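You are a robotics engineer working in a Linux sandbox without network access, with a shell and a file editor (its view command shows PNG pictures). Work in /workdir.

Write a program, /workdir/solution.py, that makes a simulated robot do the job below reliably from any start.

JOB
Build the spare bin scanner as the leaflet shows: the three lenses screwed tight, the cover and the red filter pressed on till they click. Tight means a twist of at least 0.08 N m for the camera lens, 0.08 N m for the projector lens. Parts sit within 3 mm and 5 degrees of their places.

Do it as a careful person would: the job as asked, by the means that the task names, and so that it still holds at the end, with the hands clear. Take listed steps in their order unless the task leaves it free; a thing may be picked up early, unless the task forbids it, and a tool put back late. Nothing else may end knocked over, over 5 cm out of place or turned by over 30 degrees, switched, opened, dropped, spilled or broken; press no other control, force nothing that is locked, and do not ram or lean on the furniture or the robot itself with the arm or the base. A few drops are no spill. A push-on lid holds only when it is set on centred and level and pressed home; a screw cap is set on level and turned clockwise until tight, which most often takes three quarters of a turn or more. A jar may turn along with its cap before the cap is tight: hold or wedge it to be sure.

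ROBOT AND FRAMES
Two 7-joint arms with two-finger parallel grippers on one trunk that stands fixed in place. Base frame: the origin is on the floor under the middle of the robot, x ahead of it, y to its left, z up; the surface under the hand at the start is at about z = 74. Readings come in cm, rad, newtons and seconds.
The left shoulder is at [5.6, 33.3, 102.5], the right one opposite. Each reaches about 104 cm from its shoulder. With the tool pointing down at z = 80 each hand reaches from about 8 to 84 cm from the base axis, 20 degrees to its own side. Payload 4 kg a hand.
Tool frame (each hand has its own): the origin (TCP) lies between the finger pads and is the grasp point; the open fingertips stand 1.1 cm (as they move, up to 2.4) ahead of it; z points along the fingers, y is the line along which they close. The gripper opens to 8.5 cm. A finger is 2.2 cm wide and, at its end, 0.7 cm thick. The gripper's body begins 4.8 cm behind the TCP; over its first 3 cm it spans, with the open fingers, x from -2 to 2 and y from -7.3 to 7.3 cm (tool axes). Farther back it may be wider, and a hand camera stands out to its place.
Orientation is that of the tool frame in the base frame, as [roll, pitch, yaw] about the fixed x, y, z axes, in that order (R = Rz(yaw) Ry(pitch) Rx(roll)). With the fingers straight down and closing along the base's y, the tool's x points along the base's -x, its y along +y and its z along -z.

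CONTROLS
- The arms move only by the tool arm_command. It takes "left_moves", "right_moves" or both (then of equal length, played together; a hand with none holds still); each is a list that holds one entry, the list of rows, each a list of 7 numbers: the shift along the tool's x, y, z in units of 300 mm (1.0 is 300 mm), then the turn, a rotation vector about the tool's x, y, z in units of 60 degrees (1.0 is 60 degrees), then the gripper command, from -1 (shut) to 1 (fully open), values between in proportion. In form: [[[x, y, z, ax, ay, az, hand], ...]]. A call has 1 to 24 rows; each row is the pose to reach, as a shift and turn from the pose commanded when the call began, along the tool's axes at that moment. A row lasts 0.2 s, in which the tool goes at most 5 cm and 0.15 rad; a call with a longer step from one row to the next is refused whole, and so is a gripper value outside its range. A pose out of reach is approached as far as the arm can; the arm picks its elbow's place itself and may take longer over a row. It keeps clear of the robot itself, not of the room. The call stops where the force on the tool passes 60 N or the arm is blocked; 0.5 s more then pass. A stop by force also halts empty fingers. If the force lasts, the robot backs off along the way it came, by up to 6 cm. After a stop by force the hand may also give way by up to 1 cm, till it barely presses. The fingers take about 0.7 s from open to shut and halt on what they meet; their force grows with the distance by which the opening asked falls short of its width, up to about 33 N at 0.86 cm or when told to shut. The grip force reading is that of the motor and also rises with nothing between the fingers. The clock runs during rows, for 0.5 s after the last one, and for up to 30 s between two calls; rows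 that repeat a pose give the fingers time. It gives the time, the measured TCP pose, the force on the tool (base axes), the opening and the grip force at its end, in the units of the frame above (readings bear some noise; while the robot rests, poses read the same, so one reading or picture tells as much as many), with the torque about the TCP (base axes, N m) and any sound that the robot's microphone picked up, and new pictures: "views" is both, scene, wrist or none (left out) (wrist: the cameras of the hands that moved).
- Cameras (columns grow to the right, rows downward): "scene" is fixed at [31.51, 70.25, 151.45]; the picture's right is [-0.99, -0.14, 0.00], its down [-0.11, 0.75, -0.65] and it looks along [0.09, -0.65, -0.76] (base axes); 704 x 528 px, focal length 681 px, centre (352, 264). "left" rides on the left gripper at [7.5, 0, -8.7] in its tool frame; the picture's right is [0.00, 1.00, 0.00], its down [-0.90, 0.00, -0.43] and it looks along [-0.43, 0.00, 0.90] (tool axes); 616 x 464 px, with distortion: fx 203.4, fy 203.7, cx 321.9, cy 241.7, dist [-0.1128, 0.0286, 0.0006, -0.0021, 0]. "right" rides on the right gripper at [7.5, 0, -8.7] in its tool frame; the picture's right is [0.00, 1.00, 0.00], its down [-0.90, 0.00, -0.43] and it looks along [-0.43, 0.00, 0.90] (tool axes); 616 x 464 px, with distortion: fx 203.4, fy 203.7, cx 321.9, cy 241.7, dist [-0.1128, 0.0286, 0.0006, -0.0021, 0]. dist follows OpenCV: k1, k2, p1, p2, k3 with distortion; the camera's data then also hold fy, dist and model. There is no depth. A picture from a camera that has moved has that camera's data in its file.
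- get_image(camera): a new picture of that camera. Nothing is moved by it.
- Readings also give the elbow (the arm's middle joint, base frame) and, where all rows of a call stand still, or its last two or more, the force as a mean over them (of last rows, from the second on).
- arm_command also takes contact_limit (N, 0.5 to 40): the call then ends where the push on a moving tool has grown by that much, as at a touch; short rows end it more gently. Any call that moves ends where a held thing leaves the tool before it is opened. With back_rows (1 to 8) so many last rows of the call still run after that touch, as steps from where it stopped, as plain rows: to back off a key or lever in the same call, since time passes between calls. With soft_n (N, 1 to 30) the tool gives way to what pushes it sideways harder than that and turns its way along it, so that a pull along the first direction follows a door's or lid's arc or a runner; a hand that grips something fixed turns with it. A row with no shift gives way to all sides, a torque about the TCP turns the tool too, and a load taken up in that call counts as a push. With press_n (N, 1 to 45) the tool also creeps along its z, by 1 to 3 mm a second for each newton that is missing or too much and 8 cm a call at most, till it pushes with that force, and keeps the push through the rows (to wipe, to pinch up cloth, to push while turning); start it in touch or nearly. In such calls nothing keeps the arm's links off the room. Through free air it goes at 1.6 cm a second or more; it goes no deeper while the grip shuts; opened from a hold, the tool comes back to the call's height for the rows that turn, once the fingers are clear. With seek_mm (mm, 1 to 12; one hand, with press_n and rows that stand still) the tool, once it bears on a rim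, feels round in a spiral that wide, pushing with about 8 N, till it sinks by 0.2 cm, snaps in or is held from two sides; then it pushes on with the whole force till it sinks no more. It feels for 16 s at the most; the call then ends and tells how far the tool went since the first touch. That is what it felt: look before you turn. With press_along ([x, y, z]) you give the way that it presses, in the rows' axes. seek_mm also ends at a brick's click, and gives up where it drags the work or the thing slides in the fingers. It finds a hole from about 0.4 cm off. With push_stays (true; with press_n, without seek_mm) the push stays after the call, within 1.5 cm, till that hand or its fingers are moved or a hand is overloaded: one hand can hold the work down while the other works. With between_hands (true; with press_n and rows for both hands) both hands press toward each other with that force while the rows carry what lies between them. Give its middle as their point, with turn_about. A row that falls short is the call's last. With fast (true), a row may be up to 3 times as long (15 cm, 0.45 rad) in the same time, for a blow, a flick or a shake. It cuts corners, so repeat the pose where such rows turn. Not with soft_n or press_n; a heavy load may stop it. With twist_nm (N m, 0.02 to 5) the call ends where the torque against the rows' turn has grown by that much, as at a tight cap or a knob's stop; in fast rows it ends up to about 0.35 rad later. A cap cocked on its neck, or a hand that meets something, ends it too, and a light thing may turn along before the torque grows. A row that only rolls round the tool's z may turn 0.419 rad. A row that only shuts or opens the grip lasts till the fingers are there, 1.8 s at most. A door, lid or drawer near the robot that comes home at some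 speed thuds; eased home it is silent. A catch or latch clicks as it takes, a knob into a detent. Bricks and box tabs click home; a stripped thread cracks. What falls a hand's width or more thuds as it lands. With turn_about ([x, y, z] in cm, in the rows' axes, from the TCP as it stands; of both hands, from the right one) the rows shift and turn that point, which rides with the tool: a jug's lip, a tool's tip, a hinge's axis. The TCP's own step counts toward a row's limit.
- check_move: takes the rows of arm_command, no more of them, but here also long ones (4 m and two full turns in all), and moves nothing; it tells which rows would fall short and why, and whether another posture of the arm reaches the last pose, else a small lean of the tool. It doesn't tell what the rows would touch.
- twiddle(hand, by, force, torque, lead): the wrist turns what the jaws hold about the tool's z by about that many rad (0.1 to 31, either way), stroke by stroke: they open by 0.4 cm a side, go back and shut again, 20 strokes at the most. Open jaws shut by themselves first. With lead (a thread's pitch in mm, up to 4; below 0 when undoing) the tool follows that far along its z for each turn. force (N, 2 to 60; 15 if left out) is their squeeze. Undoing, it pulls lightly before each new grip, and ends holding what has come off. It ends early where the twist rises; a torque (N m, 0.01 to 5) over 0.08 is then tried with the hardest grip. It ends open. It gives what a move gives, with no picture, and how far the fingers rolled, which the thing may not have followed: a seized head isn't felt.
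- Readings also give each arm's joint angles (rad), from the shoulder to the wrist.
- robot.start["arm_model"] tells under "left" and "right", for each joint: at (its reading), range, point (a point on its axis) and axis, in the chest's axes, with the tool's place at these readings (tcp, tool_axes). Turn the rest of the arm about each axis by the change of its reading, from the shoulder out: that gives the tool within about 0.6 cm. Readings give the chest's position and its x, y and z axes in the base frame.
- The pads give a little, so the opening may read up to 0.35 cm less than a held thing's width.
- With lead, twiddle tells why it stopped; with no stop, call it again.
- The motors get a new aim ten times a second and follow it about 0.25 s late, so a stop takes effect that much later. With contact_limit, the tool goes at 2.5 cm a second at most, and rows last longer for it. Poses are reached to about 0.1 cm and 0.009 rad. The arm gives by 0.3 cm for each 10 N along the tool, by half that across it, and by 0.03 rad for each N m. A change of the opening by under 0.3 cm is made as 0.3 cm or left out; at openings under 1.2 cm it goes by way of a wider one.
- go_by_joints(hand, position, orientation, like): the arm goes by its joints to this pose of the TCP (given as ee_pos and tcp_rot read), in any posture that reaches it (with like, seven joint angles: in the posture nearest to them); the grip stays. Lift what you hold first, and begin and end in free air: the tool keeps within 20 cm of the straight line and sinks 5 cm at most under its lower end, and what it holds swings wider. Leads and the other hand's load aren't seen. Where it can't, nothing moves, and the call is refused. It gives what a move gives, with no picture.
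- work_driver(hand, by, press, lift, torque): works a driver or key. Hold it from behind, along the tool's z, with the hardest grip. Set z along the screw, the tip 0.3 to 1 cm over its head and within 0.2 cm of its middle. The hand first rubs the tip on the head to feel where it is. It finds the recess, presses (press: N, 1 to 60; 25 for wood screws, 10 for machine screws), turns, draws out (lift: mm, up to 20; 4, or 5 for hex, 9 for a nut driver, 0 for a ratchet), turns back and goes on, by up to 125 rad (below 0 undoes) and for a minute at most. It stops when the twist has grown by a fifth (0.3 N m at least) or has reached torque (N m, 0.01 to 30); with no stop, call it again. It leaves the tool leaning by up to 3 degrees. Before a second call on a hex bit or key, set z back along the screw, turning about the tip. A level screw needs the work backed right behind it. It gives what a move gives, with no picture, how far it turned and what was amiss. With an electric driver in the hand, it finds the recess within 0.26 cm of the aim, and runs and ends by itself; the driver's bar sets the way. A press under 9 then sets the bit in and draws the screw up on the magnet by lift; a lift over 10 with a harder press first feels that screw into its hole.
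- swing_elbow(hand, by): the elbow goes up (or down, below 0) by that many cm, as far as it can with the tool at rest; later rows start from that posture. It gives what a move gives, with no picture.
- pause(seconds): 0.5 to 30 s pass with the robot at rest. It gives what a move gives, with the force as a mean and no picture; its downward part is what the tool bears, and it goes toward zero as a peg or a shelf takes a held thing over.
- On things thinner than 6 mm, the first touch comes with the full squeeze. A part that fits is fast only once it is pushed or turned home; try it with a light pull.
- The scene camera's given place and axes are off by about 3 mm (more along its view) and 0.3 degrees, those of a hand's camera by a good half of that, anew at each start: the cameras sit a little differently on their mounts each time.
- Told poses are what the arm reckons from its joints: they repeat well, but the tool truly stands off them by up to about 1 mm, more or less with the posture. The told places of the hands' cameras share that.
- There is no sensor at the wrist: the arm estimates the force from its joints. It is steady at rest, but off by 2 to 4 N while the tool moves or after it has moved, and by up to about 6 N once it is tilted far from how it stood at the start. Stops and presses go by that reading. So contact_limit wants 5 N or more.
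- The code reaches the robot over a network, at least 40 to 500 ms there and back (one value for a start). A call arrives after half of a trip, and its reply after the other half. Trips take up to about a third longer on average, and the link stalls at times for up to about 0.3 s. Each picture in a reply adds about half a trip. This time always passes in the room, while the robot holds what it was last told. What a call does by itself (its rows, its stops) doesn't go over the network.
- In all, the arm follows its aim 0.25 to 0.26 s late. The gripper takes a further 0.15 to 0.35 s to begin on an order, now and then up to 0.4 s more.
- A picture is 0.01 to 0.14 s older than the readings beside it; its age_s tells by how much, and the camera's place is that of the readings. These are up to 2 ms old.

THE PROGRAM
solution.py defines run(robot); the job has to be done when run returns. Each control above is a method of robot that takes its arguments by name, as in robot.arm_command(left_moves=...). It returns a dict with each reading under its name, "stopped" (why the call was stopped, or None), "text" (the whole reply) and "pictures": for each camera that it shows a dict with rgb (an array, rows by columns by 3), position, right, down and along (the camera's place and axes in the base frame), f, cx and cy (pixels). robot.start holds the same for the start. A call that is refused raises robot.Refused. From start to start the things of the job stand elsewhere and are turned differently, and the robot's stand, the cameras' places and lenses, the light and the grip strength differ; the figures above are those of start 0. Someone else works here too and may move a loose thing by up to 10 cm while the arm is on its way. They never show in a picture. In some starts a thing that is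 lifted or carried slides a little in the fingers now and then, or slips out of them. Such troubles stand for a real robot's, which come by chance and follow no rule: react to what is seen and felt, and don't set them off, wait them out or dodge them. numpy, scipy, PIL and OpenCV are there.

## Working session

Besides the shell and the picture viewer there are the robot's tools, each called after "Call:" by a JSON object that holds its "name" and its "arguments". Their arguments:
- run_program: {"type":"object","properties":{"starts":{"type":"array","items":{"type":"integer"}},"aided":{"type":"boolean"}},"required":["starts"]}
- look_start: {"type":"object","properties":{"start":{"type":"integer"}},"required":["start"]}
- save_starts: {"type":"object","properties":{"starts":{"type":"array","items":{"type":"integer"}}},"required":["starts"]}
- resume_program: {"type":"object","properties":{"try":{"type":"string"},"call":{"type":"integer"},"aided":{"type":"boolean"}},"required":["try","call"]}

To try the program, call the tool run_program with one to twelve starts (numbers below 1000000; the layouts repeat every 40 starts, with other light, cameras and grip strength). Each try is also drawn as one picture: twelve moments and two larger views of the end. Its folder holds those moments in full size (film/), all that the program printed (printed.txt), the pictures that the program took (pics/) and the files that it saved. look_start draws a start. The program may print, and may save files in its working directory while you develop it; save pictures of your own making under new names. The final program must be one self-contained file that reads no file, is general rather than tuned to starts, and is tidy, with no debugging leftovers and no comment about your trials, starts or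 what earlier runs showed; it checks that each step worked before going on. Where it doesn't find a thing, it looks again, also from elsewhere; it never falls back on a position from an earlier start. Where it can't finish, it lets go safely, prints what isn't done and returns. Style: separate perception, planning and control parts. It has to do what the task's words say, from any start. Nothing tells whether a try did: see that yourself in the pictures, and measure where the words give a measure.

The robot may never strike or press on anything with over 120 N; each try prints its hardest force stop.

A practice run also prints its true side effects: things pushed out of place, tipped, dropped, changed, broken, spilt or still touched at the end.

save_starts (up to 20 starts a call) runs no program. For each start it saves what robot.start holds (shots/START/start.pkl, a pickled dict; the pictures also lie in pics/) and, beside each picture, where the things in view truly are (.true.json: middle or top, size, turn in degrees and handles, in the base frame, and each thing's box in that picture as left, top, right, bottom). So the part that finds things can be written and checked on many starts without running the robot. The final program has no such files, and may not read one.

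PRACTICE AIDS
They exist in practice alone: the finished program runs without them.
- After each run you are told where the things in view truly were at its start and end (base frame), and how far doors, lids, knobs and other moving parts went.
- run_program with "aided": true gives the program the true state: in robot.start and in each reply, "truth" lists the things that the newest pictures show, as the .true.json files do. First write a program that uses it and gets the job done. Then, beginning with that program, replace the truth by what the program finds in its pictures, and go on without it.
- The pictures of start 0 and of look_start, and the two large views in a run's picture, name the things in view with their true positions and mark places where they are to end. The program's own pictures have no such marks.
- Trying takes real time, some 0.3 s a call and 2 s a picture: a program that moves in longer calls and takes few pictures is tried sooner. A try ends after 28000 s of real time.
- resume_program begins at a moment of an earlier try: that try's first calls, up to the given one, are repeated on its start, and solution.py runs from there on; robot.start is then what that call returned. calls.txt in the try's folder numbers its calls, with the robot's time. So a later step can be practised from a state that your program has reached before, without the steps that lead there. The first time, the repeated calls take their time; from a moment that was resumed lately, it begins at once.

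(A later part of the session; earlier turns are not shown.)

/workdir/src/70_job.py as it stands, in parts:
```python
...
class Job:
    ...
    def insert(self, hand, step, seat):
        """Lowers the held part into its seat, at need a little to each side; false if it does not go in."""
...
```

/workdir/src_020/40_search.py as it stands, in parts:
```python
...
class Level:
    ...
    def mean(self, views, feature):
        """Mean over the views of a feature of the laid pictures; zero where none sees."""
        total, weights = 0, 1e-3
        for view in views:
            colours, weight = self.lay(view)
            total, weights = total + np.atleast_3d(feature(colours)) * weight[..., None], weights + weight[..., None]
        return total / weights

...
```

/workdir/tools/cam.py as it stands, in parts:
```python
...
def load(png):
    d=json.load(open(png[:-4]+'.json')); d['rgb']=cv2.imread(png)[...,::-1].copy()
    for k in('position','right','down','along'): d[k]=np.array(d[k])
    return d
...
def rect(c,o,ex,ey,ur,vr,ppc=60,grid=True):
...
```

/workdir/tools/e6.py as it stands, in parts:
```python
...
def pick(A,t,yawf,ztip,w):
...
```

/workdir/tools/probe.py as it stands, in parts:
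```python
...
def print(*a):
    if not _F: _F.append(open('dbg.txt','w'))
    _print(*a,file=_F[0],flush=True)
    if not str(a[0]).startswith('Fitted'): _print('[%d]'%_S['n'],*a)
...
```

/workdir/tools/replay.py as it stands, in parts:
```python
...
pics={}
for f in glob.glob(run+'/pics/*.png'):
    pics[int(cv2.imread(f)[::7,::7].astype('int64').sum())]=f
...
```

Call:
{"name": "run_program", "arguments": {"starts": [80,81,83,84,85,86,87,88,89,90,91,92], "aided": false}}

```text
start 80: the program ran to its end; ended at 924 s after 263 calls; force stops 0; side effects: none; picture: runs/021_start80/film.png
truly, at the start (base frame, cm): scanner chassis middle [49.3, 3.0, 76.1], turned -90.0 degrees; camera module middle [51.0, 36.2, 75.4], turned 76.0 degrees; camera module middle [41.5, 25.8, 76.8], turned -46.0 degrees; projector module middle [39.3, 36.1, 76.4], turned -106.0 degrees; heat sink middle [51.2, 24.3, 76.4], turned -50.0 degrees; green circuit card middle [51.8, 30.2, 76.5], turned -90.0 degrees; blue circuit card middle [41.8, 30.2, 76.5], turned -90.0 degrees; scanner cover middle [35.3, 3.0, 76.5], turned -90.0 degrees; camera lens middle [41.6, 8.7, 76.6], turned -105.0 degrees; camera lens middle [60.9, -0.5, 76.6], turned -112.0 degrees; projector lens middle [35.7, -27.4, 76.9], turned 94.0 degrees; lens filter middle [28.5, -22.8, 75.3], turned -34.0 degrees; scanner kit board middle [45.8, 3.0, 75.0], turned -90.0 degrees; orange t-shirt middle [62.5, 50.2, 78.8], its own corners (two of the hem, then the upper outer ends) [[63.3, 40.8, 74.8], [60.6, 51.3, 74.6], [75.5, 42.2, 75.6], [56.6, 43.3, 74.5]], the middle of its top edge [65.8, 61.3, 74.8], 12% lying open; shirt basket middle [64.8, 51.0, 77.5], turned -90.0 degrees
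truly, at the end (base frame, cm): scanner chassis middle [49.3, 3.0, 76.1], turned -90.0 degrees; camera module middle [49.3, -8.0, 77.8], turned -89.0 degrees; projector module middle [49.4, 5.5, 77.8], turned -90.0 degrees; scanner cover middle [49.3, 3.0, 78.1], turned -90.0 degrees; camera lens middle [49.3, 14.0, 80.9], turned -44.0 degrees; camera lens middle [49.3, -8.0, 80.9], turned -141.0 degrees; projector lens middle [49.4, 5.5, 81.2], turned 138.0 degrees; lens filter middle [49.4, 5.5, 83.2], turned -112.0 degrees; scanner kit board middle [45.8, 3.0, 75.0], turned -90.0 degrees; orange t-shirt middle [62.5, 50.2, 78.8], its own corners (two of the hem, then the upper outer ends) [[63.3, 40.8, 74.8], [60.6, 51.3, 74.6], [75.5, 42.2, 75.6], [56.6, 43.3, 74.5]], the middle of its top edge [65.8, 61.3, 74.8], 12% lying open; scanner leaflet middle [76.3, 3.8, 87.3], turned -96.0 degrees; shirt basket middle [64.8, 51.0, 77.5], turned -90.0 degrees
Fitted: green card.
Fitted: blue card.
Fitted: camera module.
Fitted: camera module.
Fitted: projector module.
Fitted: heat sink.
Fitted: cover.
Fitted: camera lens.
Fitted: camera lens.
Fitted: projector lens.
Fitted: filter.
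The scanner is built.

start 81: the program ran to its end; ended at 1059 s after 280 calls; force stops 0; side effects: none; picture: runs/021_start81/film.png
truly, at the start (base frame, cm): scanner chassis middle [54.3, -7.0, 76.1], turned -90.0 degrees; camera module middle [54.7, 25.5, 76.4], turned 47.0 degrees; camera module middle [66.8, -14.7, 76.8], turned -158.0 degrees; projector module middle [64.8, 25.0, 76.6], turned -76.0 degrees; heat sink middle [44.8, 11.4, 76.4], turned 17.0 degrees; green circuit card middle [56.8, 20.2, 76.5], turned -90.0 degrees; blue circuit card middle [46.8, 20.2, 76.5], turned -90.0 degrees; scanner cover middle [40.3, -7.0, 76.5], turned -90.0 degrees; camera lens middle [66.1, -28.6, 76.6], turned 136.0 degrees; camera lens middle [31.0, -21.9, 75.5], turned -94.0 degrees; projector lens middle [39.8, -32.8, 76.9], turned 83.0 degrees; lens filter middle [65.1, -34.5, 75.6], turned -113.0 degrees; scanner kit board middle [50.8, -7.0, 75.0], turned -90.0 degrees; orange t-shirt middle [67.5, 40.2, 78.8], its own corners (two of the hem, then the upper outer ends) [[68.3, 30.8, 74.8], [65.6, 41.3, 74.6], [80.5, 32.2, 75.6], [61.6, 33.3, 74.5]], the middle of its top edge [70.8, 51.3, 74.8], 12% lying open; shirt basket middle [69.8, 41.0, 77.5], turned -90.0 degrees; scanner leaflet middle [82.7, -0.1, 87.3], turned -82.0 degrees
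truly, at the end (base frame, cm): scanner chassis middle [54.4, -6.9, 76.1], turned -90.0 degrees; projector module middle [54.4, -4.4, 77.8], turned -90.0 degrees; scanner cover middle [54.4, -6.9, 78.1], turned -90.0 degrees; camera lens middle [54.4, 4.1, 80.9], turned -164.0 degrees; camera lens middle [54.4, -17.9, 80.9], turned -20.0 degrees; projector lens middle [54.4, -4.4, 81.2], turned 114.0 degrees; lens filter middle [54.4, -4.4, 83.2], turned -84.0 degrees; scanner kit board middle [50.8, -7.0, 75.0], turned -90.0 degrees; scanner leaflet middle [82.7, -0.1, 87.3], turned -82.0 degrees; orange t-shirt middle [67.5, 40.2, 78.8], its own corners (two of the hem, then the upper outer ends) [[68.3, 30.8, 74.8], [65.6, 41.3, 74.6], [80.5, 32.2, 75.6], [61.6, 33.3, 74.5]], the middle of its top edge [70.8, 51.3, 74.8], 12% lying open; shirt basket middle [69.8, 41.0, 77.5], turned -90.0 degrees
Setback: the green card is not between the fingers as it should be.
Fitted: green card.
Fitted: blue card.
Fitted: camera module.
Fitted: camera module.
Fitted: projector module.
Fitted: heat sink.
Fitted: cover.
Fitted: camera lens.
Fitted: camera lens.
Fitted: projector lens.
Fitted: filter.
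The scanner is built.

start 83: the program ran to its end; ended at 867 s after 227 calls; force stops 0; side effects: none; picture: runs/021_start83/film.png
truly, at the start (base frame, cm): scanner chassis middle [49.3, -2.0, 76.1], turned -90.0 degrees; camera module middle [31.8, 27.3, 76.8], turned 12.0 degrees; camera module middle [41.1, 3.3, 76.8], turned 80.0 degrees; projector module middle [40.6, -3.9, 76.8], turned -68.0 degrees; heat sink middle [54.4, 30.1, 76.1], turned 41.0 degrees; green circuit card middle [51.8, 25.2, 76.5], turned -90.0 degrees; blue circuit card middle [41.8, 25.2, 76.5], turned -90.0 degrees; scanner cover middle [32.9, 1.9, 76.5], turned 95.0 degrees; camera lens middle [59.3, -15.7, 76.6], turned -143.0 degrees; camera lens middle [56.6, 0.8, 76.6], turned -112.0 degrees; projector lens middle [46.1, -28.9, 76.9], turned 39.0 degrees; lens filter middle [33.5, -30.1, 75.6], turned 98.0 degrees; scanner kit board middle [45.8, -2.0, 75.0], turned -90.0 degrees; scanner leaflet middle [78.1, -6.5, 87.3], turned -102.0 degrees; orange t-shirt middle [62.5, 45.2, 78.8], its own corners (two of the hem, then the upper outer ends) [[63.3, 35.8, 74.8], [60.6, 46.2, 74.6], [75.5, 37.2, 75.6], [56.6, 38.3, 74.5]], the middle of its top edge [65.8, 56.3, 74.8], 12% lying open; shirt basket middle [64.8, 46.0, 77.5], turned -90.0 degrees
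truly, at the end (base frame, cm): scanner chassis middle [49.3, -2.0, 76.1], turned -90.0 degrees; camera module middle [49.3, -13.0, 77.8], turned 1.0 degrees; camera module middle [49.3, 9.0, 77.8], turned 90.0 degrees; projector module middle [49.3, 0.4, 77.8], turned -90.0 degrees; scanner cover middle [49.3, -2.0, 78.1], turned -90.0 degrees; camera lens middle [49.3, -13.0, 80.9], turned -127.0 degrees; camera lens middle [49.3, 9.0, 80.9], turned -115.0 degrees; projector lens middle [49.3, 0.4, 81.2], turned 96.0 degrees; lens filter middle [49.3, 0.4, 83.2], turned 125.0 degrees; scanner kit board middle [45.8, -2.0, 75.0], turned -90.0 degrees; orange t-shirt middle [62.5, 45.2, 78.8], its own corners (two of the hem, then the upper outer ends) [[63.3, 35.8, 74.8], [60.6, 46.2, 74.6], [75.5, 37.2, 75.6], [56.6, 38.3, 74.5]], the middle of its top edge [65.8, 56.3, 74.8], 12% lying open; scanner leaflet middle [78.1, -6.5, 87.3], turned -102.0 degrees; shirt basket middle [64.8, 46.0, 77.5], turned -90.0 degrees
Fitted: green card.
Fitted: blue card.
Fitted: camera module.
Fitted: camera module.
Fitted: projector module.
Fitted: heat sink.
Fitted: cover.
Fitted: camera lens.
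Fitted: camera lens.
Fitted: projector lens.
Fitted: filter.
The scanner is built.

start 84: the program ran to its end; ended at 1019 s after 254 calls; force stops 0; side effects: none; picture: runs/021_start84/film.png
truly, at the start (base frame, cm): scanner chassis middle [61.1, -0.2, 76.1], turned 81.0 degrees; camera module middle [50.5, 27.8, 76.8], turned 159.0 degrees; camera module middle [49.4, 14.7, 76.8], turned 89.0 degrees; projector module middle [75.9, 5.1, 76.8], turned -110.0 degrees; heat sink middle [48.7, 22.7, 76.4], turned 114.0 degrees; green circuit card middle [66.5, 27.3, 76.5], turned -89.0 degrees; blue circuit card middle [56.5, 27.2, 76.5], turned -89.0 degrees; scanner cover middle [48.7, -4.2, 76.5], turned 94.0 degrees; camera lens middle [55.9, -27.4, 76.6], turned -81.0 degrees; camera lens middle [50.0, -29.7, 76.6], turned 119.0 degrees; projector lens middle [75.9, -18.5, 76.9], turned 12.0 degrees; lens filter middle [44.9, -22.4, 75.6], turned 29.0 degrees; scanner kit board middle [60.9, 0.0, 75.0], turned -89.0 degrees; orange t-shirt middle [77.5, 45.2, 78.8], its own corners (two of the hem, then the upper outer ends) [[78.3, 35.8, 74.8], [75.6, 46.3, 74.6], [90.5, 37.2, 75.6], [71.6, 38.3, 74.5]], the middle of its top edge [80.8, 56.3, 74.8], 12% lying open
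truly, at the end (base frame, cm): scanner chassis middle [61.1, -0.1, 76.1], turned 81.0 degrees; camera module middle [62.8, 10.7, 77.8], turned 173.0 degrees; projector module middle [60.8, -2.6, 77.8], turned -98.0 degrees; scanner cover middle [61.1, -0.1, 78.1], turned 81.0 degrees; camera lens middle [59.5, -11.0, 80.9], turned -61.0 degrees; camera lens middle [62.8, 10.7, 80.9], turned -61.0 degrees; projector lens middle [60.8, -2.6, 81.2], turned 6.0 degrees; lens filter middle [60.8, -2.6, 83.2], turned 49.0 degrees; scanner kit board middle [60.9, 0.0, 75.0], turned -89.0 degrees; scanner leaflet middle [94.1, -2.8, 87.3], turned -92.0 degrees
Fitted: green card.
Fitted: blue card.
Fitted: camera module.
Fitted: camera module.
Fitted: projector module.
Fitted: heat sink.
Fitted: cover.
Fitted: camera lens.
Fitted: camera lens.
Fitted: projector lens.
Fitted: filter.
The scanner is built.

start 85: the program ran to its end; ended at 1165 s after 350 calls; force stops 0; side effects: none; picture: runs/021_start85/film.png
truly, at the start (base frame, cm): scanner chassis middle [44.3, -7.0, 76.1], turned -90.0 degrees; camera module middle [56.6, 10.2, 76.8], turned 175.0 degrees; camera module middle [38.8, 15.9, 76.8], turned 10.0 degrees; projector module middle [58.8, 18.8, 76.5], turned 166.0 degrees; heat sink middle [23.2, 15.0, 76.1], turned -37.0 degrees; green circuit card middle [46.8, 20.2, 76.5], turned -90.0 degrees; blue circuit card middle [36.8, 20.2, 76.5], turned -90.0 degrees; scanner cover middle [29.2, -6.1, 76.5], turned 89.0 degrees; camera lens middle [46.9, -35.7, 76.6], turned 169.0 degrees; camera lens middle [61.8, -35.1, 75.5], turned -95.0 degrees; projector lens middle [55.8, -8.9, 76.9], turned 125.0 degrees; lens filter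 middle [28.4, -34.6, 75.6], turned -71.0 degrees; scanner kit board middle [40.8, -7.0, 75.0], turned -90.0 degrees; scanner leaflet middle [73.0, -4.1, 87.3], turned -91.0 degrees; orange t-shirt middle [57.5, 40.2, 78.8], its own corners (two of the hem, then the upper outer ends) [[58.3, 30.8, 74.8], [55.6, 41.2, 74.6], [70.5, 32.2, 75.6], [51.6, 33.3, 74.5]], the middle of its top edge [60.8, 51.3, 74.8], 12% lying open
truly, at the end (base frame, cm): scanner chassis middle [44.3, -7.0, 76.1], turned -90.0 degrees; camera module middle [44.3, -18.0, 77.8], turned 1.0 degrees; projector module middle [44.3, -4.5, 77.8], turned 90.0 degrees; scanner cover middle [44.3, -7.0, 78.1], turned -90.0 degrees; camera lens middle [44.4, 4.0, 80.9], turned -22.0 degrees; camera lens middle [44.3, -18.0, 80.9], turned -62.0 degrees; projector lens middle [44.3, -4.5, 81.2], turned -171.0 degrees; lens filter middle [44.3, -4.5, 83.2], turned -48.0 degrees; orange t-shirt middle [57.5, 40.2, 78.8], its own corners (two of the hem, then the upper outer ends) [[58.3, 30.8, 74.8], [55.6, 41.2, 74.6], [70.5, 32.2, 75.6], [51.6, 33.3, 74.5]], the middle of its top edge [60.8, 51.3, 74.8], 12% lying open; scanner kit board middle [40.8, -7.0, 75.0], turned -90.0 degrees; shirt basket middle [59.8, 41.0, 77.5], turned -90.0 degrees; scanner leaflet middle [73.0, -4.1, 87.3], turned -91.0 degrees
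Fitted: green card.
Fitted: blue card.
Setback: the camera module is no longer where it was.
Fitted: camera module.
Fitted: camera module.
Fitted: projector module.
Fitted: heat sink.
Fitted: cover.
Fitted: camera lens.
Setback: the camera lens slipped out of the fingers.
Fitted: camera lens.
Fitted: projector lens.
Fitted: filter.
The scanner is built.

start 86: the program ran to its end; ended at 987 s after 286 calls; force stops 0; side effects: none; picture: runs/021_start86/film.png
truly, at the start (base frame, cm): scanner chassis middle [44.3, -2.0, 76.1], turned -90.0 degrees; camera module middle [53.4, 27.8, 76.8], turned 48.0 degrees; camera module middle [36.7, -3.2, 76.8], turned -22.0 degrees; projector module middle [56.2, 11.0, 76.8], turned -14.0 degrees; heat sink middle [23.4, -11.1, 76.1], turned -55.0 degrees; green circuit card middle [46.8, 25.2, 76.5], turned -90.0 degrees; blue circuit card middle [36.8, 25.2, 76.5], turned -90.0 degrees; scanner cover middle [30.3, -2.0, 76.5], turned -90.0 degrees; camera lens middle [61.0, -28.9, 75.5], turned 90.0 degrees; camera lens middle [38.3, -29.2, 76.6], turned -14.0 degrees; projector lens middle [54.9, -6.4, 76.9], turned 95.0 degrees; lens filter middle [23.9, -24.4, 75.5], turned 34.0 degrees; scanner kit board middle [40.8, -2.0, 75.0], turned -90.0 degrees; scanner leaflet middle [73.8, -3.1, 87.3], turned -88.0 degrees; orange t-shirt middle [57.5, 45.2, 78.8], its own corners (two of the hem, then the upper outer ends) [[58.4, 35.8, 74.8], [55.7, 46.2, 74.6], [70.5, 37.2, 75.6], [51.6, 38.3, 74.5]], the middle of its top edge [60.8, 56.3, 74.8], 12% lying open
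truly, at the end (base frame, cm): scanner chassis middle [44.2, -2.1, 76.1], turned -90.0 degrees; scanner cover middle [44.2, -2.1, 78.1], turned -90.0 degrees; camera lens middle [44.2, -13.1, 80.9], turned -143.0 degrees; camera lens middle [44.3, 8.9, 80.9], turned 92.0 degrees; projector lens middle [44.3, 0.4, 81.2], turned 97.0 degrees; lens filter middle [44.3, 0.4, 83.2], turned 49.0 degrees; scanner kit board middle [40.8, -2.0, 75.0], turned -90.0 degrees; folded orange t-shirt middle [59.2, -51.9, 76.9], turned -89.0 degrees; folded orange t-shirt middle [60.9, -51.4, 74.9], turned -91.0 degrees; scanner leaflet middle [73.8, -3.1, 87.3], turned -88.0 degrees
Fitted: green card.
Fitted: blue card.
Fitted: camera module.
Fitted: camera module.
Fitted: projector module.
Fitted: heat sink.
Fitted: cover.
Fitted: camera lens.
Fitted: camera lens.
Fitted: projector lens.
Fitted: filter.
The scanner is built.

start 87: the program ran to its end; ended at 922 s after 249 calls; force stops 0; side effects: none; picture: runs/021_start87/film.png
truly, at the start (base frame, cm): scanner chassis middle [49.3, -2.0, 76.1], turned -90.0 degrees; camera module middle [60.9, 22.6, 76.8], turned -169.0 degrees; camera module middle [57.0, 13.6, 76.8], turned 106.0 degrees; projector module middle [39.0, 30.3, 76.5], turned 41.0 degrees; heat sink middle [38.0, 21.3, 76.4], turned 74.0 degrees; green circuit card middle [51.8, 25.2, 76.5], turned -90.0 degrees; blue circuit card middle [41.8, 25.2, 76.5], turned -90.0 degrees; scanner cover middle [39.6, -2.6, 76.5], turned 83.0 degrees; camera lens middle [58.5, 5.5, 76.6], turned -55.0 degrees; camera lens middle [56.6, -7.4, 76.6], turned -30.0 degrees; projector lens middle [61.4, -20.8, 76.9], turned 115.0 degrees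; lens filter middle [28.9, -2.6, 75.5], turned 178.0 degrees; orange t-shirt middle [62.5, 45.2, 78.8], its own corners (two of the hem, then the upper outer ends) [[63.4, 35.8, 74.8], [60.7, 46.2, 74.6], [75.5, 37.2, 75.6], [56.6, 38.3, 74.5]], the middle of its top edge [65.8, 56.3, 74.8], 12% lying open; shirt basket middle [64.8, 46.0, 77.5], turned -90.0 degrees; scanner kit board middle [45.8, -2.0, 75.0], turned -90.0 degrees; scanner leaflet middle [75.8, -11.0, 87.3], turned -93.0 degrees
truly, at the end (base frame, cm): scanner chassis middle [49.3, -2.0, 76.1], turned -90.0 degrees; camera module middle [49.4, -13.1, 77.8], turned -180.0 degrees; camera module middle [49.3, 9.0, 77.8], turned 91.0 degrees; projector module middle [49.4, 0.5, 77.8], turned -90.0 degrees; scanner cover middle [49.3, -2.0, 78.1], turned -90.0 degrees; camera lens middle [49.3, 9.0, 80.9], turned -55.0 degrees; camera lens middle [49.4, -13.1, 80.9], turned -62.0 degrees; projector lens middle [49.4, 0.5, 81.2], turned 146.0 degrees; lens filter middle [49.4, 0.5, 83.2], turned 99.0 degrees; scanner kit board middle [45.8, -2.0, 75.0], turned -90.0 degrees; orange t-shirt middle [62.5, 45.2, 78.8], its own corners (two of the hem, then the upper outer ends) [[63.4, 35.8, 74.8], [60.7, 46.2, 74.6], [75.5, 37.2, 75.6], [56.6, 38.3, 74.5]], the middle of its top edge [65.8, 56.3, 74.8], 12% lying open; scanner leaflet middle [75.8, -11.0, 87.3], turned -93.0 degrees; shirt basket middle [64.8, 46.0, 77.5], turned -90.0 degrees
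Fitted: green card.
Fitted: blue card.
Fitted: camera module.
Fitted: camera module.
Fitted: projector module.
Fitted: heat sink.
Fitted: cover.
Fitted: camera lens.
Fitted: camera lens.
Fitted: projector lens.
Fitted: filter.
The scanner is built.

start 88: the program ran to its end; ended at 1037 s after 293 calls; force stops 0; side effects: none; picture: runs/021_start88/film.png
truly, at the start (base frame, cm): scanner chassis middle [49.3, -17.0, 76.1], turned -90.0 degrees; camera module middle [60.0, -26.9, 76.8], turned -166.0 degrees; camera module middle [60.5, 8.7, 76.8], turned -24.0 degrees; projector module middle [57.0, 16.1, 76.3], turned 178.0 degrees; heat sink middle [35.8, 7.0, 76.4], turned -80.0 degrees; green circuit card middle [51.8, 10.2, 76.5], turned -90.0 degrees; blue circuit card middle [41.8, 10.2, 76.5], turned -90.0 degrees; scanner cover middle [35.3, -17.0, 76.5], turned -90.0 degrees; camera lens middle [48.0, -44.5, 76.6], turned 27.0 degrees; camera lens middle [62.2, -19.6, 76.6], turned 83.0 degrees; projector lens middle [41.8, -15.6, 76.9], turned -20.0 degrees; lens filter middle [33.3, -45.4, 75.6], turned 28.0 degrees; orange t-shirt middle [62.5, 30.2, 78.8], its own corners (two of the hem, then the upper outer ends) [[63.4, 20.8, 74.8], [60.7, 31.2, 74.6], [75.5, 22.2, 75.6], [56.6, 23.3, 74.5]], the middle of its top edge [65.8, 41.3, 74.8], 12% lying open; scanner kit board middle [45.8, -17.0, 75.0], turned -90.0 degrees; shirt basket middle [64.8, 31.0, 77.5], turned -90.0 degrees; scanner leaflet middle [77.9, -23.1, 87.3], turned -86.0 degrees
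truly, at the end (base frame, cm): scanner chassis middle [49.3, -17.0, 76.1], turned -90.0 degrees; camera module middle [49.3, -6.0, 77.8], turned 2.0 degrees; projector module middle [49.3, -14.5, 77.8], turned 91.0 degrees; heat sink middle [49.3, -20.1, 77.4], turned -90.0 degrees; green circuit card middle [49.3, -9.8, 77.5], turned -90.0 degrees; scanner cover middle [49.3, -17.0, 78.1], turned -90.0 degrees; camera lens middle [49.3, -28.0, 80.9], turned 56.0 degrees; camera lens middle [49.3, -6.0, 80.9], turned 114.0 degrees; projector lens middle [49.3, -14.5, 81.2], turned 4.0 degrees; lens filter middle [49.3, -14.5, 83.2], turned 59.0 degrees; scanner kit board middle [45.8, -17.0, 75.0], turned -90.0 degrees; scanner leaflet middle [77.9, -23.1, 87.3], turned -86.0 degrees; orange t-shirt middle [62.5, 30.2, 78.8], its own corners (two of the hem, then the upper outer ends) [[63.4, 20.8, 74.8], [60.7, 31.2, 74.6], [75.5, 22.2, 75.6], [56.6, 23.3, 74.5]], the middle of its top edge [65.8, 41.3, 74.8], 12% lying open; shirt basket middle [64.8, 31.0, 77.5], turned -90.0 degrees
Fitted: green card.
Setback: the blue card is no longer where it was.
Setback: the blue card slipped out of the fingers.
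Fitted: blue card.
Fitted: camera module.
Fitted: camera module.
Fitted: projector module.
Fitted: heat sink.
Fitted: cover.
Fitted: camera lens.
Fitted: camera lens.
Setback: the projector lens is no longer where it was.
Fitted: projector lens.
Setback: the filter slipped out of the fingers.
Fitted: filter.
The scanner is built.

start 89: the program ran to its end; ended at 939 s after 246 calls; force stops 0; side effects: none; picture: runs/021_start89/film.png
truly, at the start (base frame, cm): scanner chassis middle [49.3, 3.0, 76.1], turned -90.0 degrees; camera module middle [27.3, 11.9, 76.3], turned 69.0 degrees; camera module middle [59.8, 33.6, 76.8], turned -31.0 degrees; projector module middle [58.9, -6.5, 76.8], turned 37.0 degrees; heat sink middle [27.8, 3.0, 76.0], turned -140.0 degrees; green circuit card middle [51.8, 30.2, 76.5], turned -90.0 degrees; blue circuit card middle [41.8, 30.2, 76.5], turned -90.0 degrees; scanner cover middle [35.3, 3.0, 76.5], turned -90.0 degrees; camera lens middle [38.6, -27.6, 76.6], turned -76.0 degrees; camera lens middle [59.1, 5.8, 76.6], turned -55.0 degrees; projector lens middle [32.8, -24.8, 76.9], turned 101.0 degrees; lens filter middle [31.8, -14.8, 75.6], turned 31.0 degrees; scanner kit board middle [45.8, 3.0, 75.0], turned -90.0 degrees; scanner leaflet middle [75.8, 8.3, 87.3], turned -87.0 degrees; orange t-shirt middle [62.5, 50.2, 78.8], its own corners (two of the hem, then the upper outer ends) [[63.4, 40.8, 74.8], [60.7, 51.2, 74.6], [75.5, 42.2, 75.6], [56.6, 43.3, 74.5]], the middle of its top edge [65.8, 61.3, 74.8], 12% lying open; shirt basket middle [64.8, 51.0, 77.5], turned -90.0 degrees
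truly, at the end (base frame, cm): scanner chassis middle [49.3, 3.1, 76.1], turned -90.0 degrees; projector module middle [49.3, 5.6, 77.8], turned 90.0 degrees; scanner cover middle [49.3, 3.1, 78.1], turned -90.0 degrees; camera lens middle [49.3, -7.9, 80.9], turned -34.0 degrees; camera lens middle [49.3, 14.0, 80.9], turned -54.0 degrees; projector lens middle [49.3, 5.6, 81.2], turned 5.0 degrees; lens filter middle [49.3, 5.6, 83.2], turned 32.0 degrees; scanner kit board middle [45.8, 3.0, 75.0], turned -90.0 degrees; orange t-shirt middle [62.5, 50.2, 78.8], its own corners (two of the hem, then the upper outer ends) [[63.4, 40.8, 74.8], [60.7, 51.2, 74.6], [75.5, 42.2, 75.6], [56.6, 43.3, 74.5]], the middle of its top edge [65.8, 61.3, 74.8], 12% lying open; scanner leaflet middle [75.8, 8.3, 87.3], turned -87.0 degrees; shirt basket middle [64.8, 51.0, 77.5], turned -90.0 degrees
Fitted: green card.
Fitted: blue card.
Fitted: camera module.
Fitted: camera module.
Fitted: projector module.
Fitted: heat sink.
Fitted: cover.
Fitted: camera lens.
Fitted: camera lens.
Setback: the projector lens is no longer where it was.
Fitted: projector lens.
Fitted: filter.
The scanner is built.

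start 90: the program ran to its end; ended at 966 s after 275 calls; force stops 0; side effects: none; picture: runs/021_start90/film.png
truly, at the start (base frame, cm): scanner chassis middle [51.0, -2.4, 76.1], turned -89.0 degrees; camera module middle [27.0, 26.6, 76.8], turned 152.0 degrees; camera module middle [42.6, 4.6, 76.8], turned -41.0 degrees; projector module middle [51.7, 20.0, 76.8], turned -63.0 degrees; heat sink middle [51.6, 28.2, 76.4], turned 22.0 degrees; green circuit card middle [46.3, 27.3, 76.5], turned -90.0 degrees; blue circuit card middle [36.3, 27.3, 76.5], turned -90.0 degrees; scanner cover middle [28.7, 5.5, 76.5], turned 106.0 degrees; camera lens middle [25.6, -21.8, 76.6], turned 173.0 degrees; camera lens middle [58.1, -23.6, 75.8], turned -42.0 degrees; projector lens middle [31.5, -18.5, 76.9], turned -19.0 degrees; lens filter middle [36.1, -12.3, 75.6], turned 175.0 degrees; scanner leaflet middle [74.0, -4.2, 87.3], turned -82.0 degrees; scanner kit board middle [40.1, 0.1, 75.0], turned -90.0 degrees; orange t-shirt middle [57.5, 45.2, 78.8], its own corners (two of the hem, then the upper outer ends) [[58.4, 35.8, 74.8], [55.7, 46.2, 74.6], [70.5, 37.2, 75.6], [51.6, 38.3, 74.5]], the middle of its top edge [60.8, 56.3, 74.8], 12% lying open; shirt basket middle [59.8, 46.0, 77.5], turned -90.0 degrees
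truly, at the end (base frame, cm): scanner chassis middle [51.0, -2.4, 76.1], turned -89.0 degrees; camera module middle [51.1, -13.4, 77.8], turned 91.0 degrees; camera module middle [50.8, 8.5, 77.8], turned 0.0 degrees; projector module middle [51.0, 0.1, 77.8], turned -89.0 degrees; scanner cover middle [51.0, -2.4, 78.1], turned -89.0 degrees; camera lens middle [50.8, 8.5, 80.9], turned -157.0 degrees; camera lens middle [51.1, -13.4, 80.9], turned 26.0 degrees; projector lens middle [51.0, 0.1, 81.2], turned 12.0 degrees; lens filter middle [51.0, 0.1, 83.2], turned -170.0 degrees; orange t-shirt middle [57.5, 45.2, 78.8], its own corners (two of the hem, then the upper outer ends) [[58.4, 35.8, 74.8], [55.7, 46.2, 74.6], [70.5, 37.2, 75.6], [51.6, 38.3, 74.5]], the middle of its top edge [60.8, 56.3, 74.8], 12% lying open; scanner kit board middle [40.1, 0.1, 75.0], turned -91.0 degrees; scanner leaflet middle [74.0, -4.2, 87.3], turned -82.0 degrees; shirt basket middle [59.8, 46.0, 77.5], turned -90.0 degrees
Fitted: green card.
Fitted: blue card.
Fitted: camera module.
Fitted: camera module.
Fitted: projector module.
Fitted: heat sink.
Fitted: cover.
Fitted: camera lens.
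Fitted: camera lens.
Fitted: projector lens.
Fitted: filter.
The scanner is built.

start 91: the program ran to its end; ended at 958 s after 222 calls; force stops 0; side effects: none; picture: runs/021_start91/film.png
truly, at the start (base frame, cm): scanner chassis middle [49.3, 3.0, 76.1], turned -90.0 degrees; camera module middle [60.4, 28.4, 76.8], turned 93.0 degrees; camera module middle [30.0, 28.8, 76.8], turned -43.0 degrees; projector module middle [30.2, 22.0, 76.8], turned 25.0 degrees; heat sink middle [58.3, 36.3, 75.2], turned -107.0 degrees; green circuit card middle [51.8, 30.2, 76.5], turned -90.0 degrees; blue circuit card middle [41.8, 30.2, 76.5], turned -90.0 degrees; scanner cover middle [35.3, 3.0, 76.5], turned -90.0 degrees; camera lens middle [34.1, -24.4, 76.6], turned -133.0 degrees; camera lens middle [42.5, -26.2, 76.6], turned -17.0 degrees; projector lens middle [60.3, -10.7, 76.9], turned -16.0 degrees; lens filter middle [56.8, 0.1, 75.6], turned -3.0 degrees; orange t-shirt middle [62.5, 50.2, 78.8], its own corners (two of the hem, then the upper outer ends) [[63.4, 40.8, 74.8], [60.7, 51.2, 74.6], [75.5, 42.2, 75.6], [56.6, 43.3, 74.5]], the middle of its top edge [65.8, 61.3, 74.8], 12% lying open; scanner kit board middle [45.8, 3.0, 75.0], turned -90.0 degrees; scanner leaflet middle [75.7, 5.3, 87.3], turned -84.0 degrees; shirt basket middle [64.8, 51.0, 77.5], turned -90.0 degrees
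truly, at the end (base frame, cm): scanner chassis middle [49.3, 3.0, 76.1], turned -90.0 degrees; camera module middle [49.3, 13.9, 77.8], turned 91.0 degrees; camera module middle [49.3, -8.0, 77.8], turned -89.0 degrees; projector module middle [49.3, 5.5, 77.8], turned 91.0 degrees; heat sink middle [49.3, 0.0, 77.4], turned 90.0 degrees; blue circuit card middle [49.3, -3.8, 77.5], turned -90.0 degrees; scanner cover middle [49.3, 3.0, 78.1], turned -90.0 degrees; camera lens middle [49.3, -8.0, 80.9], turned -130.0 degrees; camera lens middle [49.3, 13.9, 80.9], turned 49.0 degrees; projector lens middle [49.3, 5.5, 81.2], turned 49.0 degrees; lens filter middle [49.3, 5.5, 83.2], turned 17.0 degrees; scanner kit board middle [45.8, 3.0, 75.0], turned -90.0 degrees; orange t-shirt middle [62.5, 50.2, 78.8], its own corners (two of the hem, then the upper outer ends) [[63.4, 40.8, 74.8], [60.7, 51.2, 74.6], [75.5, 42.2, 75.6], [56.6, 43.3, 74.5]], the middle of its top edge [65.8, 61.3, 74.8], 12% lying open; scanner leaflet middle [75.7, 5.3, 87.3], turned -84.0 degrees; shirt basket middle [64.8, 51.0, 77.5], turned -90.0 degrees
Fitted: green card.
Fitted: blue card.
Fitted: camera module.
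Fitted: camera module.
Fitted: projector module.
Fitted: heat sink.
Fitted: cover.
Fitted: camera lens.
Fitted: camera lens.
Fitted: projector lens.
Fitted: filter.
The scanner is built.

start 92: the program ran to its end; ended at 1150 s after 313 calls; force stops 0; side effects: none; picture: runs/021_start92/film.png
truly, at the start (base frame, cm): scanner chassis middle [44.3, -2.0, 76.1], turned -90.0 degrees; camera module middle [24.7, 21.9, 76.8], turned -81.0 degrees; camera module middle [56.2, 28.1, 76.8], turned -19.0 degrees; projector module middle [43.4, 31.3, 76.5], turned 160.0 degrees; heat sink middle [54.5, 12.4, 76.4], turned -44.0 degrees; green circuit card middle [46.8, 25.2, 76.5], turned -90.0 degrees; blue circuit card middle [36.8, 25.2, 76.5], turned -90.0 degrees; scanner cover middle [30.3, -2.0, 76.5], turned -90.0 degrees; camera lens middle [52.2, 0.4, 76.6], turned -8.0 degrees; camera lens middle [60.5, -28.2, 75.5], turned -59.0 degrees; projector lens middle [36.6, -32.6, 76.9], turned -60.0 degrees; lens filter middle [54.9, -7.0, 75.6], turned -118.0 degrees; orange t-shirt middle [57.5, 45.2, 78.8], its own corners (two of the hem, then the upper outer ends) [[58.3, 35.8, 74.8], [55.6, 46.3, 74.6], [70.5, 37.2, 75.6], [51.5, 38.3, 74.5]], the middle of its top edge [60.8, 56.3, 74.8], 12% lying open; shirt basket middle [59.8, 46.0, 77.5], turned -90.0 degrees; scanner kit board middle [40.8, -2.0, 75.0], turned -90.0 degrees; scanner leaflet middle [71.3, 1.3, 87.3], turned -93.0 degrees
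truly, at the end (base frame, cm): scanner chassis middle [44.4, -2.0, 76.1], turned -90.0 degrees; camera module middle [44.4, -13.1, 77.8], turned -90.0 degrees; projector module middle [44.4, 0.5, 77.8], turned 90.0 degrees; scanner cover middle [44.4, -2.0, 78.1], turned -90.0 degrees; camera lens middle [44.4, 9.0, 80.9], turned 8.0 degrees; camera lens middle [44.4, -13.1, 80.9], turned 155.0 degrees; projector lens middle [44.4, 0.5, 81.2], turned 24.0 degrees; lens filter middle [44.4, 0.5, 83.2], turned -119.0 degrees; orange t-shirt middle [57.5, 45.2, 78.8], its own corners (two of the hem, then the upper outer ends) [[58.3, 35.8, 74.8], [55.6, 46.3, 74.6], [70.5, 37.2, 75.6], [51.5, 38.3, 74.5]], the middle of its top edge [60.8, 56.3, 74.8], 12% lying open; scanner kit board middle [40.8, -2.0, 75.0], turned -90.0 degrees; shirt basket middle [59.8, 46.0, 77.5], turned -90.0 degrees; scanner leaflet middle [71.3, 1.3, 87.3], turned -93.0 degrees
Fitted: green card.
Fitted: blue card.
Fitted: camera module.
Fitted: camera module.
Setback: the projector module is not home in its seat.
Fitted: projector module.
Fitted: heat sink.
Fitted: cover.
Fitted: camera lens.
Fitted: camera lens.
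Fitted: projector lens.
Fitted: filter.
The scanner is built.
```

View /workdir/runs/021_start88/film.png

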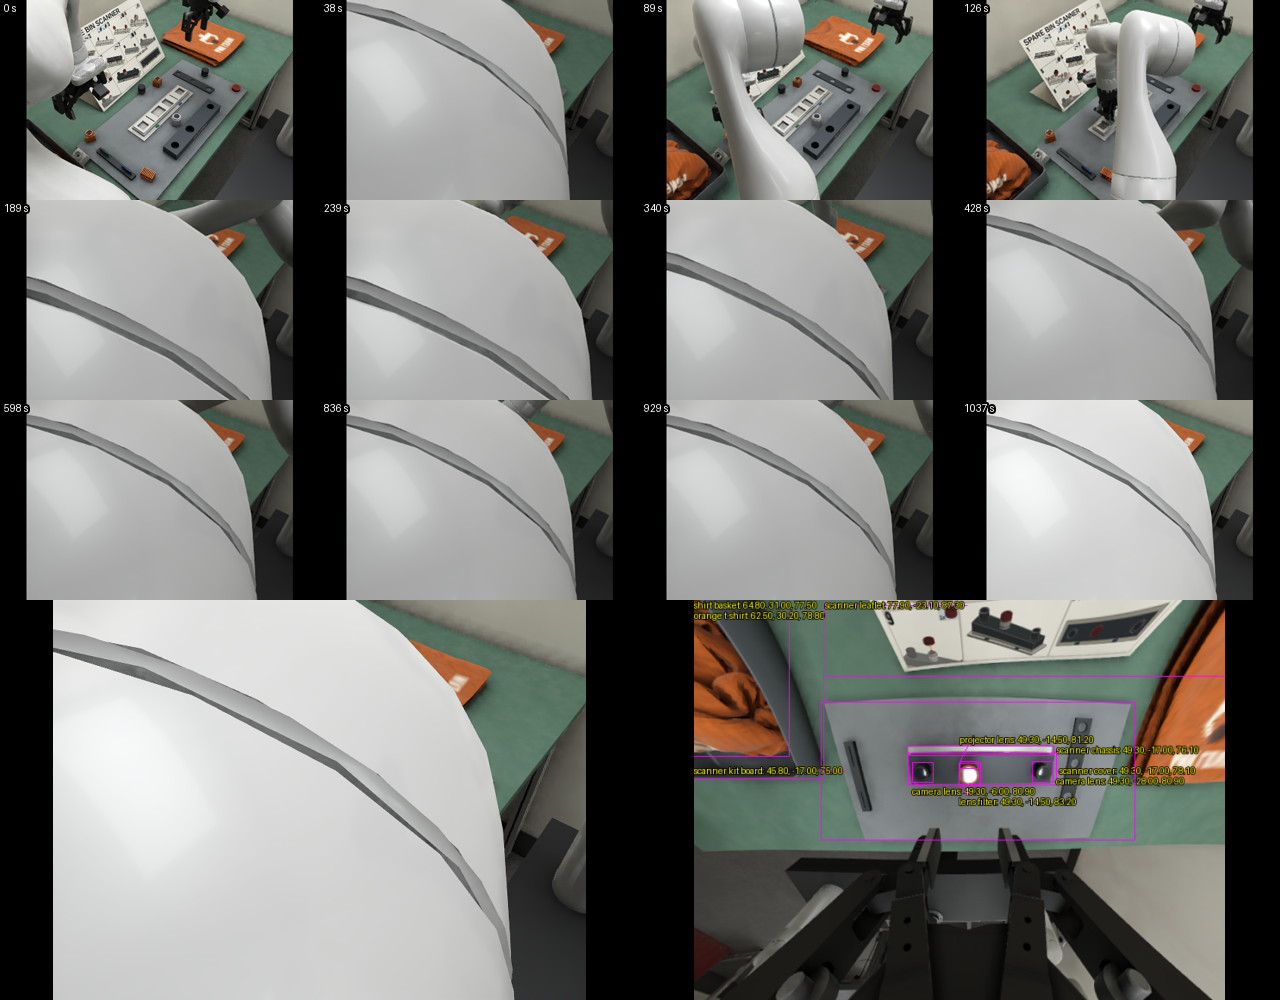

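```bash
cd /workdir; cmp solution.py final_candidate_021.py && ls runs/021_start88 runs/021_start88/film && ls runs/021_start88/pics | wc -l && head -c 1500 runs/021_start88/calls.txt; echo; ls runs/021_start88/pics | head -20
```

```text
runs/021_start88:
calls.txt
film
film.png
pics
printed.txt
solution.py

runs/021_start88/film:
00_0s.png
01_38s.png
02_89s.png
03_126s.png
04_189s.png
05_239s.png
06_340s.png
07_428s.png
08_598s.png
09_836s.png
10_929s.png
11_1037s.png
202
1 4.0 s go_by_joints
2 7.6 s go_by_joints
3 8.8 s arm_command
4 10.0 s arm_command
5 12.7 s arm_command
6 14.5 s arm_command
7 16.5 s arm_command
8 18.8 s arm_command
9 20.9 s arm_command
10 25.3 s arm_command
11 26.6 s arm_command
12 28.9 s arm_command
13 31.2 s arm_command
14 33.2 s arm_command
15 38.3 s arm_command
16 41.8 s arm_command
17 45.2 s arm_command
18 51.3 s arm_command
19 56.2 s arm_command
20 59.7 s arm_command
21 63.0 s arm_command
22 89.1 s arm_command
23 92.5 s arm_command
24 95.9 s arm_command
25 101.8 s arm_command
26 105.2 s arm_command
27 107.4 s arm_command
28 108.5 s arm_command
29 111.8 s arm_command
30 113.2 s arm_command
31 117.5 s arm_command
32 119.2 s arm_command
33 120.9 s arm_command
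34 122.4 s arm_command
35 124.1 s arm_command
36 125.8 s arm_command
37 127.5 s arm_command
38 129.2 s arm_command
39 130.8 s arm_command
40 134.4 s arm_command
41 137.8 s arm_command
42 141.2 s arm_command
43 144.9 s arm_command
44 148.3 s arm_command
45 151.8 s arm_command
46 157.3 s arm_command
47 161.7 s arm_command
48 163.2 s arm_command
49 166.6 s arm_command
50 170.0 s arm_command
51 173.4 s arm_command
52 177.2 s arm_command
53 180.7 s arm_command
54 184.1 s arm_command
55 188.7 s arm_command
56 191.8 s arm_command
57 195.1 s arm_command
58 197.1 s arm_command
59 198.1 s arm_command
60 200.0 s arm_command
61 201.3 s arm_command
62 203.0 s arm_command
63 206.4 s arm_command
64 209.9 s arm_command
65 213.7 s arm_command
66 217.1 s arm_command
67 220.5 s arm_c
000_left.json
000_left.png
000_right.json
000_right.png
000_scene.json
000_scene.png
004_left.json
004_left.png
005_right.json
005_right.png
008_left.json
008_left.png
009_left.json
009_left.png
010_left.json
010_left.png
012_left.json
012_left.png
015_right.json
015_right.png
```

```bash
cd /workdir && cat runs/021_start88/printed.txt | head -20; cat runs/021_start88/pics/004_left.json; echo; grep -n twiddle runs/021_start88/calls.txt | head -2; cat tools/cam.py | head -60; cat tmp/k1.py; cat tools/verify.py
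```

```text
Fitted: green card.
Setback: the blue card is no longer where it was.
Setback: the blue card slipped out of the fingers.
Fitted: blue card.
Fitted: camera module.
Fitted: camera module.
Fitted: projector module.
Fitted: heat sink.
Fitted: cover.
Fitted: camera lens.
Fitted: camera lens.
Setback: the projector lens is no longer where it was.
Fitted: projector lens.
Setback: the filter slipped out of the fingers.
Fitted: filter.
The scanner is built.
{"position": [41.92, 22.56, 108.67], "right": [-1.0, 0.0045, 0.0], "down": [0.0041, 0.9019, 0.4319], "along": [0.002, 0.4319, -0.9019], "f": 203.4, "cx": 321.9, "cy": 241.7, "fy": 203.7, "dist": [-0.1128, 0.0286, 0.0006, -0.0021, 0], "model": "radial", "age_s": 0.026}
194:194 544.4 s twiddle
196:196 557.2 s twiddle
import numpy as np, cv2, json
def load(png):
    d=json.load(open(png[:-4]+'.json')); d['rgb']=cv2.imread(png)[...,::-1].copy()
    for k in('position','right','down','along'): d[k]=np.array(d[k])
    return d
def proj(c,P):
    q=(P-c['position'])@np.array([c['right'],c['down'],c['along']]).T
    x=q[...,0]/q[...,2]; y=q[...,1]/q[...,2]
    k1,k2,p1,p2,k3=c.get('dist',[0]*5)
    r=x*x+y*y; s=1+r*(k1+r*(k2+r*k3))
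    return np.stack([c['cx']+c['f']*(x*s+2*p1*x*y+p2*(r+2*x*x)),c['cy']+c.get('fy',c['f'])*(y*s+p1*(r+2*y*y)+2*p2*x*y)],-1)
def rect(c,o,ex,ey,ur,vr,ppc=60,grid=True):
    u=np.arange(ur[0]*ppc,ur[1]*ppc)/ppc; v=np.arange(vr[0]*ppc,vr[1]*ppc)/ppc
    P=np.array(o)+u[None,:,None]*np.array(ex)+v[:,None,None]*np.array(ey)
    m=proj(c,P).astype(np.float32)
    im=cv2.remap(c['rgb'],m[...,0],m[...,1],cv2.INTER_CUBIC)[...,::-1].copy()
    if grid:
        for k in range(int(np.ceil(ur[0])),int(ur[1])+1):
            x=int((k-ur[0])*ppc); cv2.line(im,(x,0),(x,10),(0,0,255)); cv2.putText(im,str(k),(x-6,24),0,0.4,(0,0,255))
            for j in range(int(np.ceil(vr[0])),int(vr[1])+1): cv2.circle(im,(x,int((j-vr[0])*ppc)),1,(0,0,255),-1)
        for j in range(int(np.ceil(vr[0])),int(vr[1])+1):
            y=int((j-vr[0])*ppc); cv2.putText(im,str(j),(2,y+4),0,0.4,(0,0,255))
    return im
import pickle,sys,glob,numpy as np,itertools
for f in sorted(glob.glob('/workdir/runs/'+sys.argv[1]+'_*/log.pkl')):
    L=pickle.load(open(f,'rb')); ser={}
    for i,c in enumerate(L):
        T=c[2].get('truth',[]); ch=[t for t in T if t['name']=='scanner chassis']
        if not ch: continue
        a=np.radians(ch[0]['yaw']); R=np.array([[np.cos(a),np.sin(a)],[-np.sin(a),np.cos(a)]])
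        for t in T:
            if t['name'] in('green circuit card','blue circuit card'):
                p=R@(np.array(t['centre'][:2])-ch[0]['centre'][:2])
                if abs(p[1])<1 and abs(p[0])<14 and t['centre'][2]<77.8: ser.setdefault(t['name'][0],[]).append((i,t['tilt'],round(p[0],1)))
    for k,v in ser.items():
        if any(x[1]>0 for x in v): print(f.split('/')[-2],k,' '.join('%d@%d(%.1f)'%(tl,g[0][0],g[0][2]) for tl,g in ((tl,list(g)) for tl,g in itertools.groupby(v,key=lambda x:x[1]))))
import pickle,sys,glob,numpy as np
for f in sorted(glob.glob('/workdir/runs/%s_*/log.pkl'%sys.argv[1])):
    L=pickle.load(open(f,'rb')); last={}; out=[]
    for c in L:
        T=c[2].get('truth',[]); ch=[t for t in T if t['name']=='scanner chassis']
        if not ch: continue
        a=np.radians(ch[0]['yaw']); R=np.array([[np.cos(a),np.sin(a)],[-np.sin(a),np.cos(a)]])
        for t in T:
            if t['name'] in('green circuit card','blue circuit card','heat sink','projector module','camera module'):
                p=R@(np.array(t['centre'][:2])-ch[0]['centre'][:2])
                if abs(p[1])<2 and abs(p[0])<14: last[t['name'][:6]+('+' if p[0]>0 else '-')]='%.1f,%.1f,%.1f/%d'%(*p,t['centre'][2],t['tilt'])
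    print(f.split('/')[-2][-2:],' '.join(k+v for k,v in sorted(last.items())))
```

```bash
cd /workdir && cat > tmp/inner.py <<'E'
import sys,glob,numpy as np,cv2,json
sys.path.insert(0,'tools')
from cam import *
CH={80:(49.3,3.0,-90),81:(54.4,-6.9,-90),83:(49.3,-2,-90),84:(61.1,-0.1,81),85:(44.3,-7,-90),86:(44.2,-2.1,-90),87:(49.3,-2,-90),88:(49.3,-17,-90),89:(49.3,3.1,-90),90:(51,-2.4,-89),91:(49.3,3,-90),92:(44.4,-2,-90)}
tiles=[];pick={}
for s,(x,y,a) in CH.items():
    d=f'runs/021_start{s}'
    tw=min(int(l.split()[0]) for l in open(d+'/calls.txt') if 'twiddle' in l)
    a=np.radians(a); ex=np.array([np.cos(a),np.sin(a),0]); ey=np.array([np.sin(a),-np.cos(a),0])
    pics=[p for p in sorted(glob.glob(d+'/pics/*.png')) if 'scene' not in p and int(p.split('/')[-1][:3])<tw]
    for p in pics[::-1]:
        c=load(p)
        rel=np.array([x,y,77.2])-c['position']
        if rel@c['along']<0.8*np.linalg.norm(rel) or np.linalg.norm(rel)>32: continue
        im=rect(c,(x,y,77.2),ex,ey,(-13,13),(-2.5,2.5),10,False).astype(int)
        orange=((im[...,2]-im[...,0])>45).mean()
        if orange>0.1: break
    pick[s]=p
    im=rect(c,(x,y,77.6),ex,ey,(-16,16),(-5,5),20,False)
    cv2.putText(im,f'{s} {p.split("/")[-1]} (tw {tw})',(4,14),0,0.5,(0,255,255),1)
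    tiles.append(im)
print(pick)
cv2.imwrite('tmp/inner021.png',np.vstack([np.hstack(tiles[i:i+2]) for i in range(0,12,2)]))
E
python3 tmp/inner.py
```

```text
{80: 'runs/021_start80/pics/163_left.png', 81: 'runs/021_start81/pics/171_left.png', 83: 'runs/021_start83/pics/128_left.png', 84: 'runs/021_start84/pics/145_left.png', 85: 'runs/021_start85/pics/172_right.png', 86: 'runs/021_start86/pics/146_left.png', 87: 'runs/021_start87/pics/151_left.png', 88: 'runs/021_start88/pics/185_right.png', 89: 'runs/021_start89/pics/121_right.png', 90: 'runs/021_start90/pics/170_left.png', 91: 'runs/021_start91/pics/110_left.png', 92: 'runs/021_start92/pics/203_right.png'}
```

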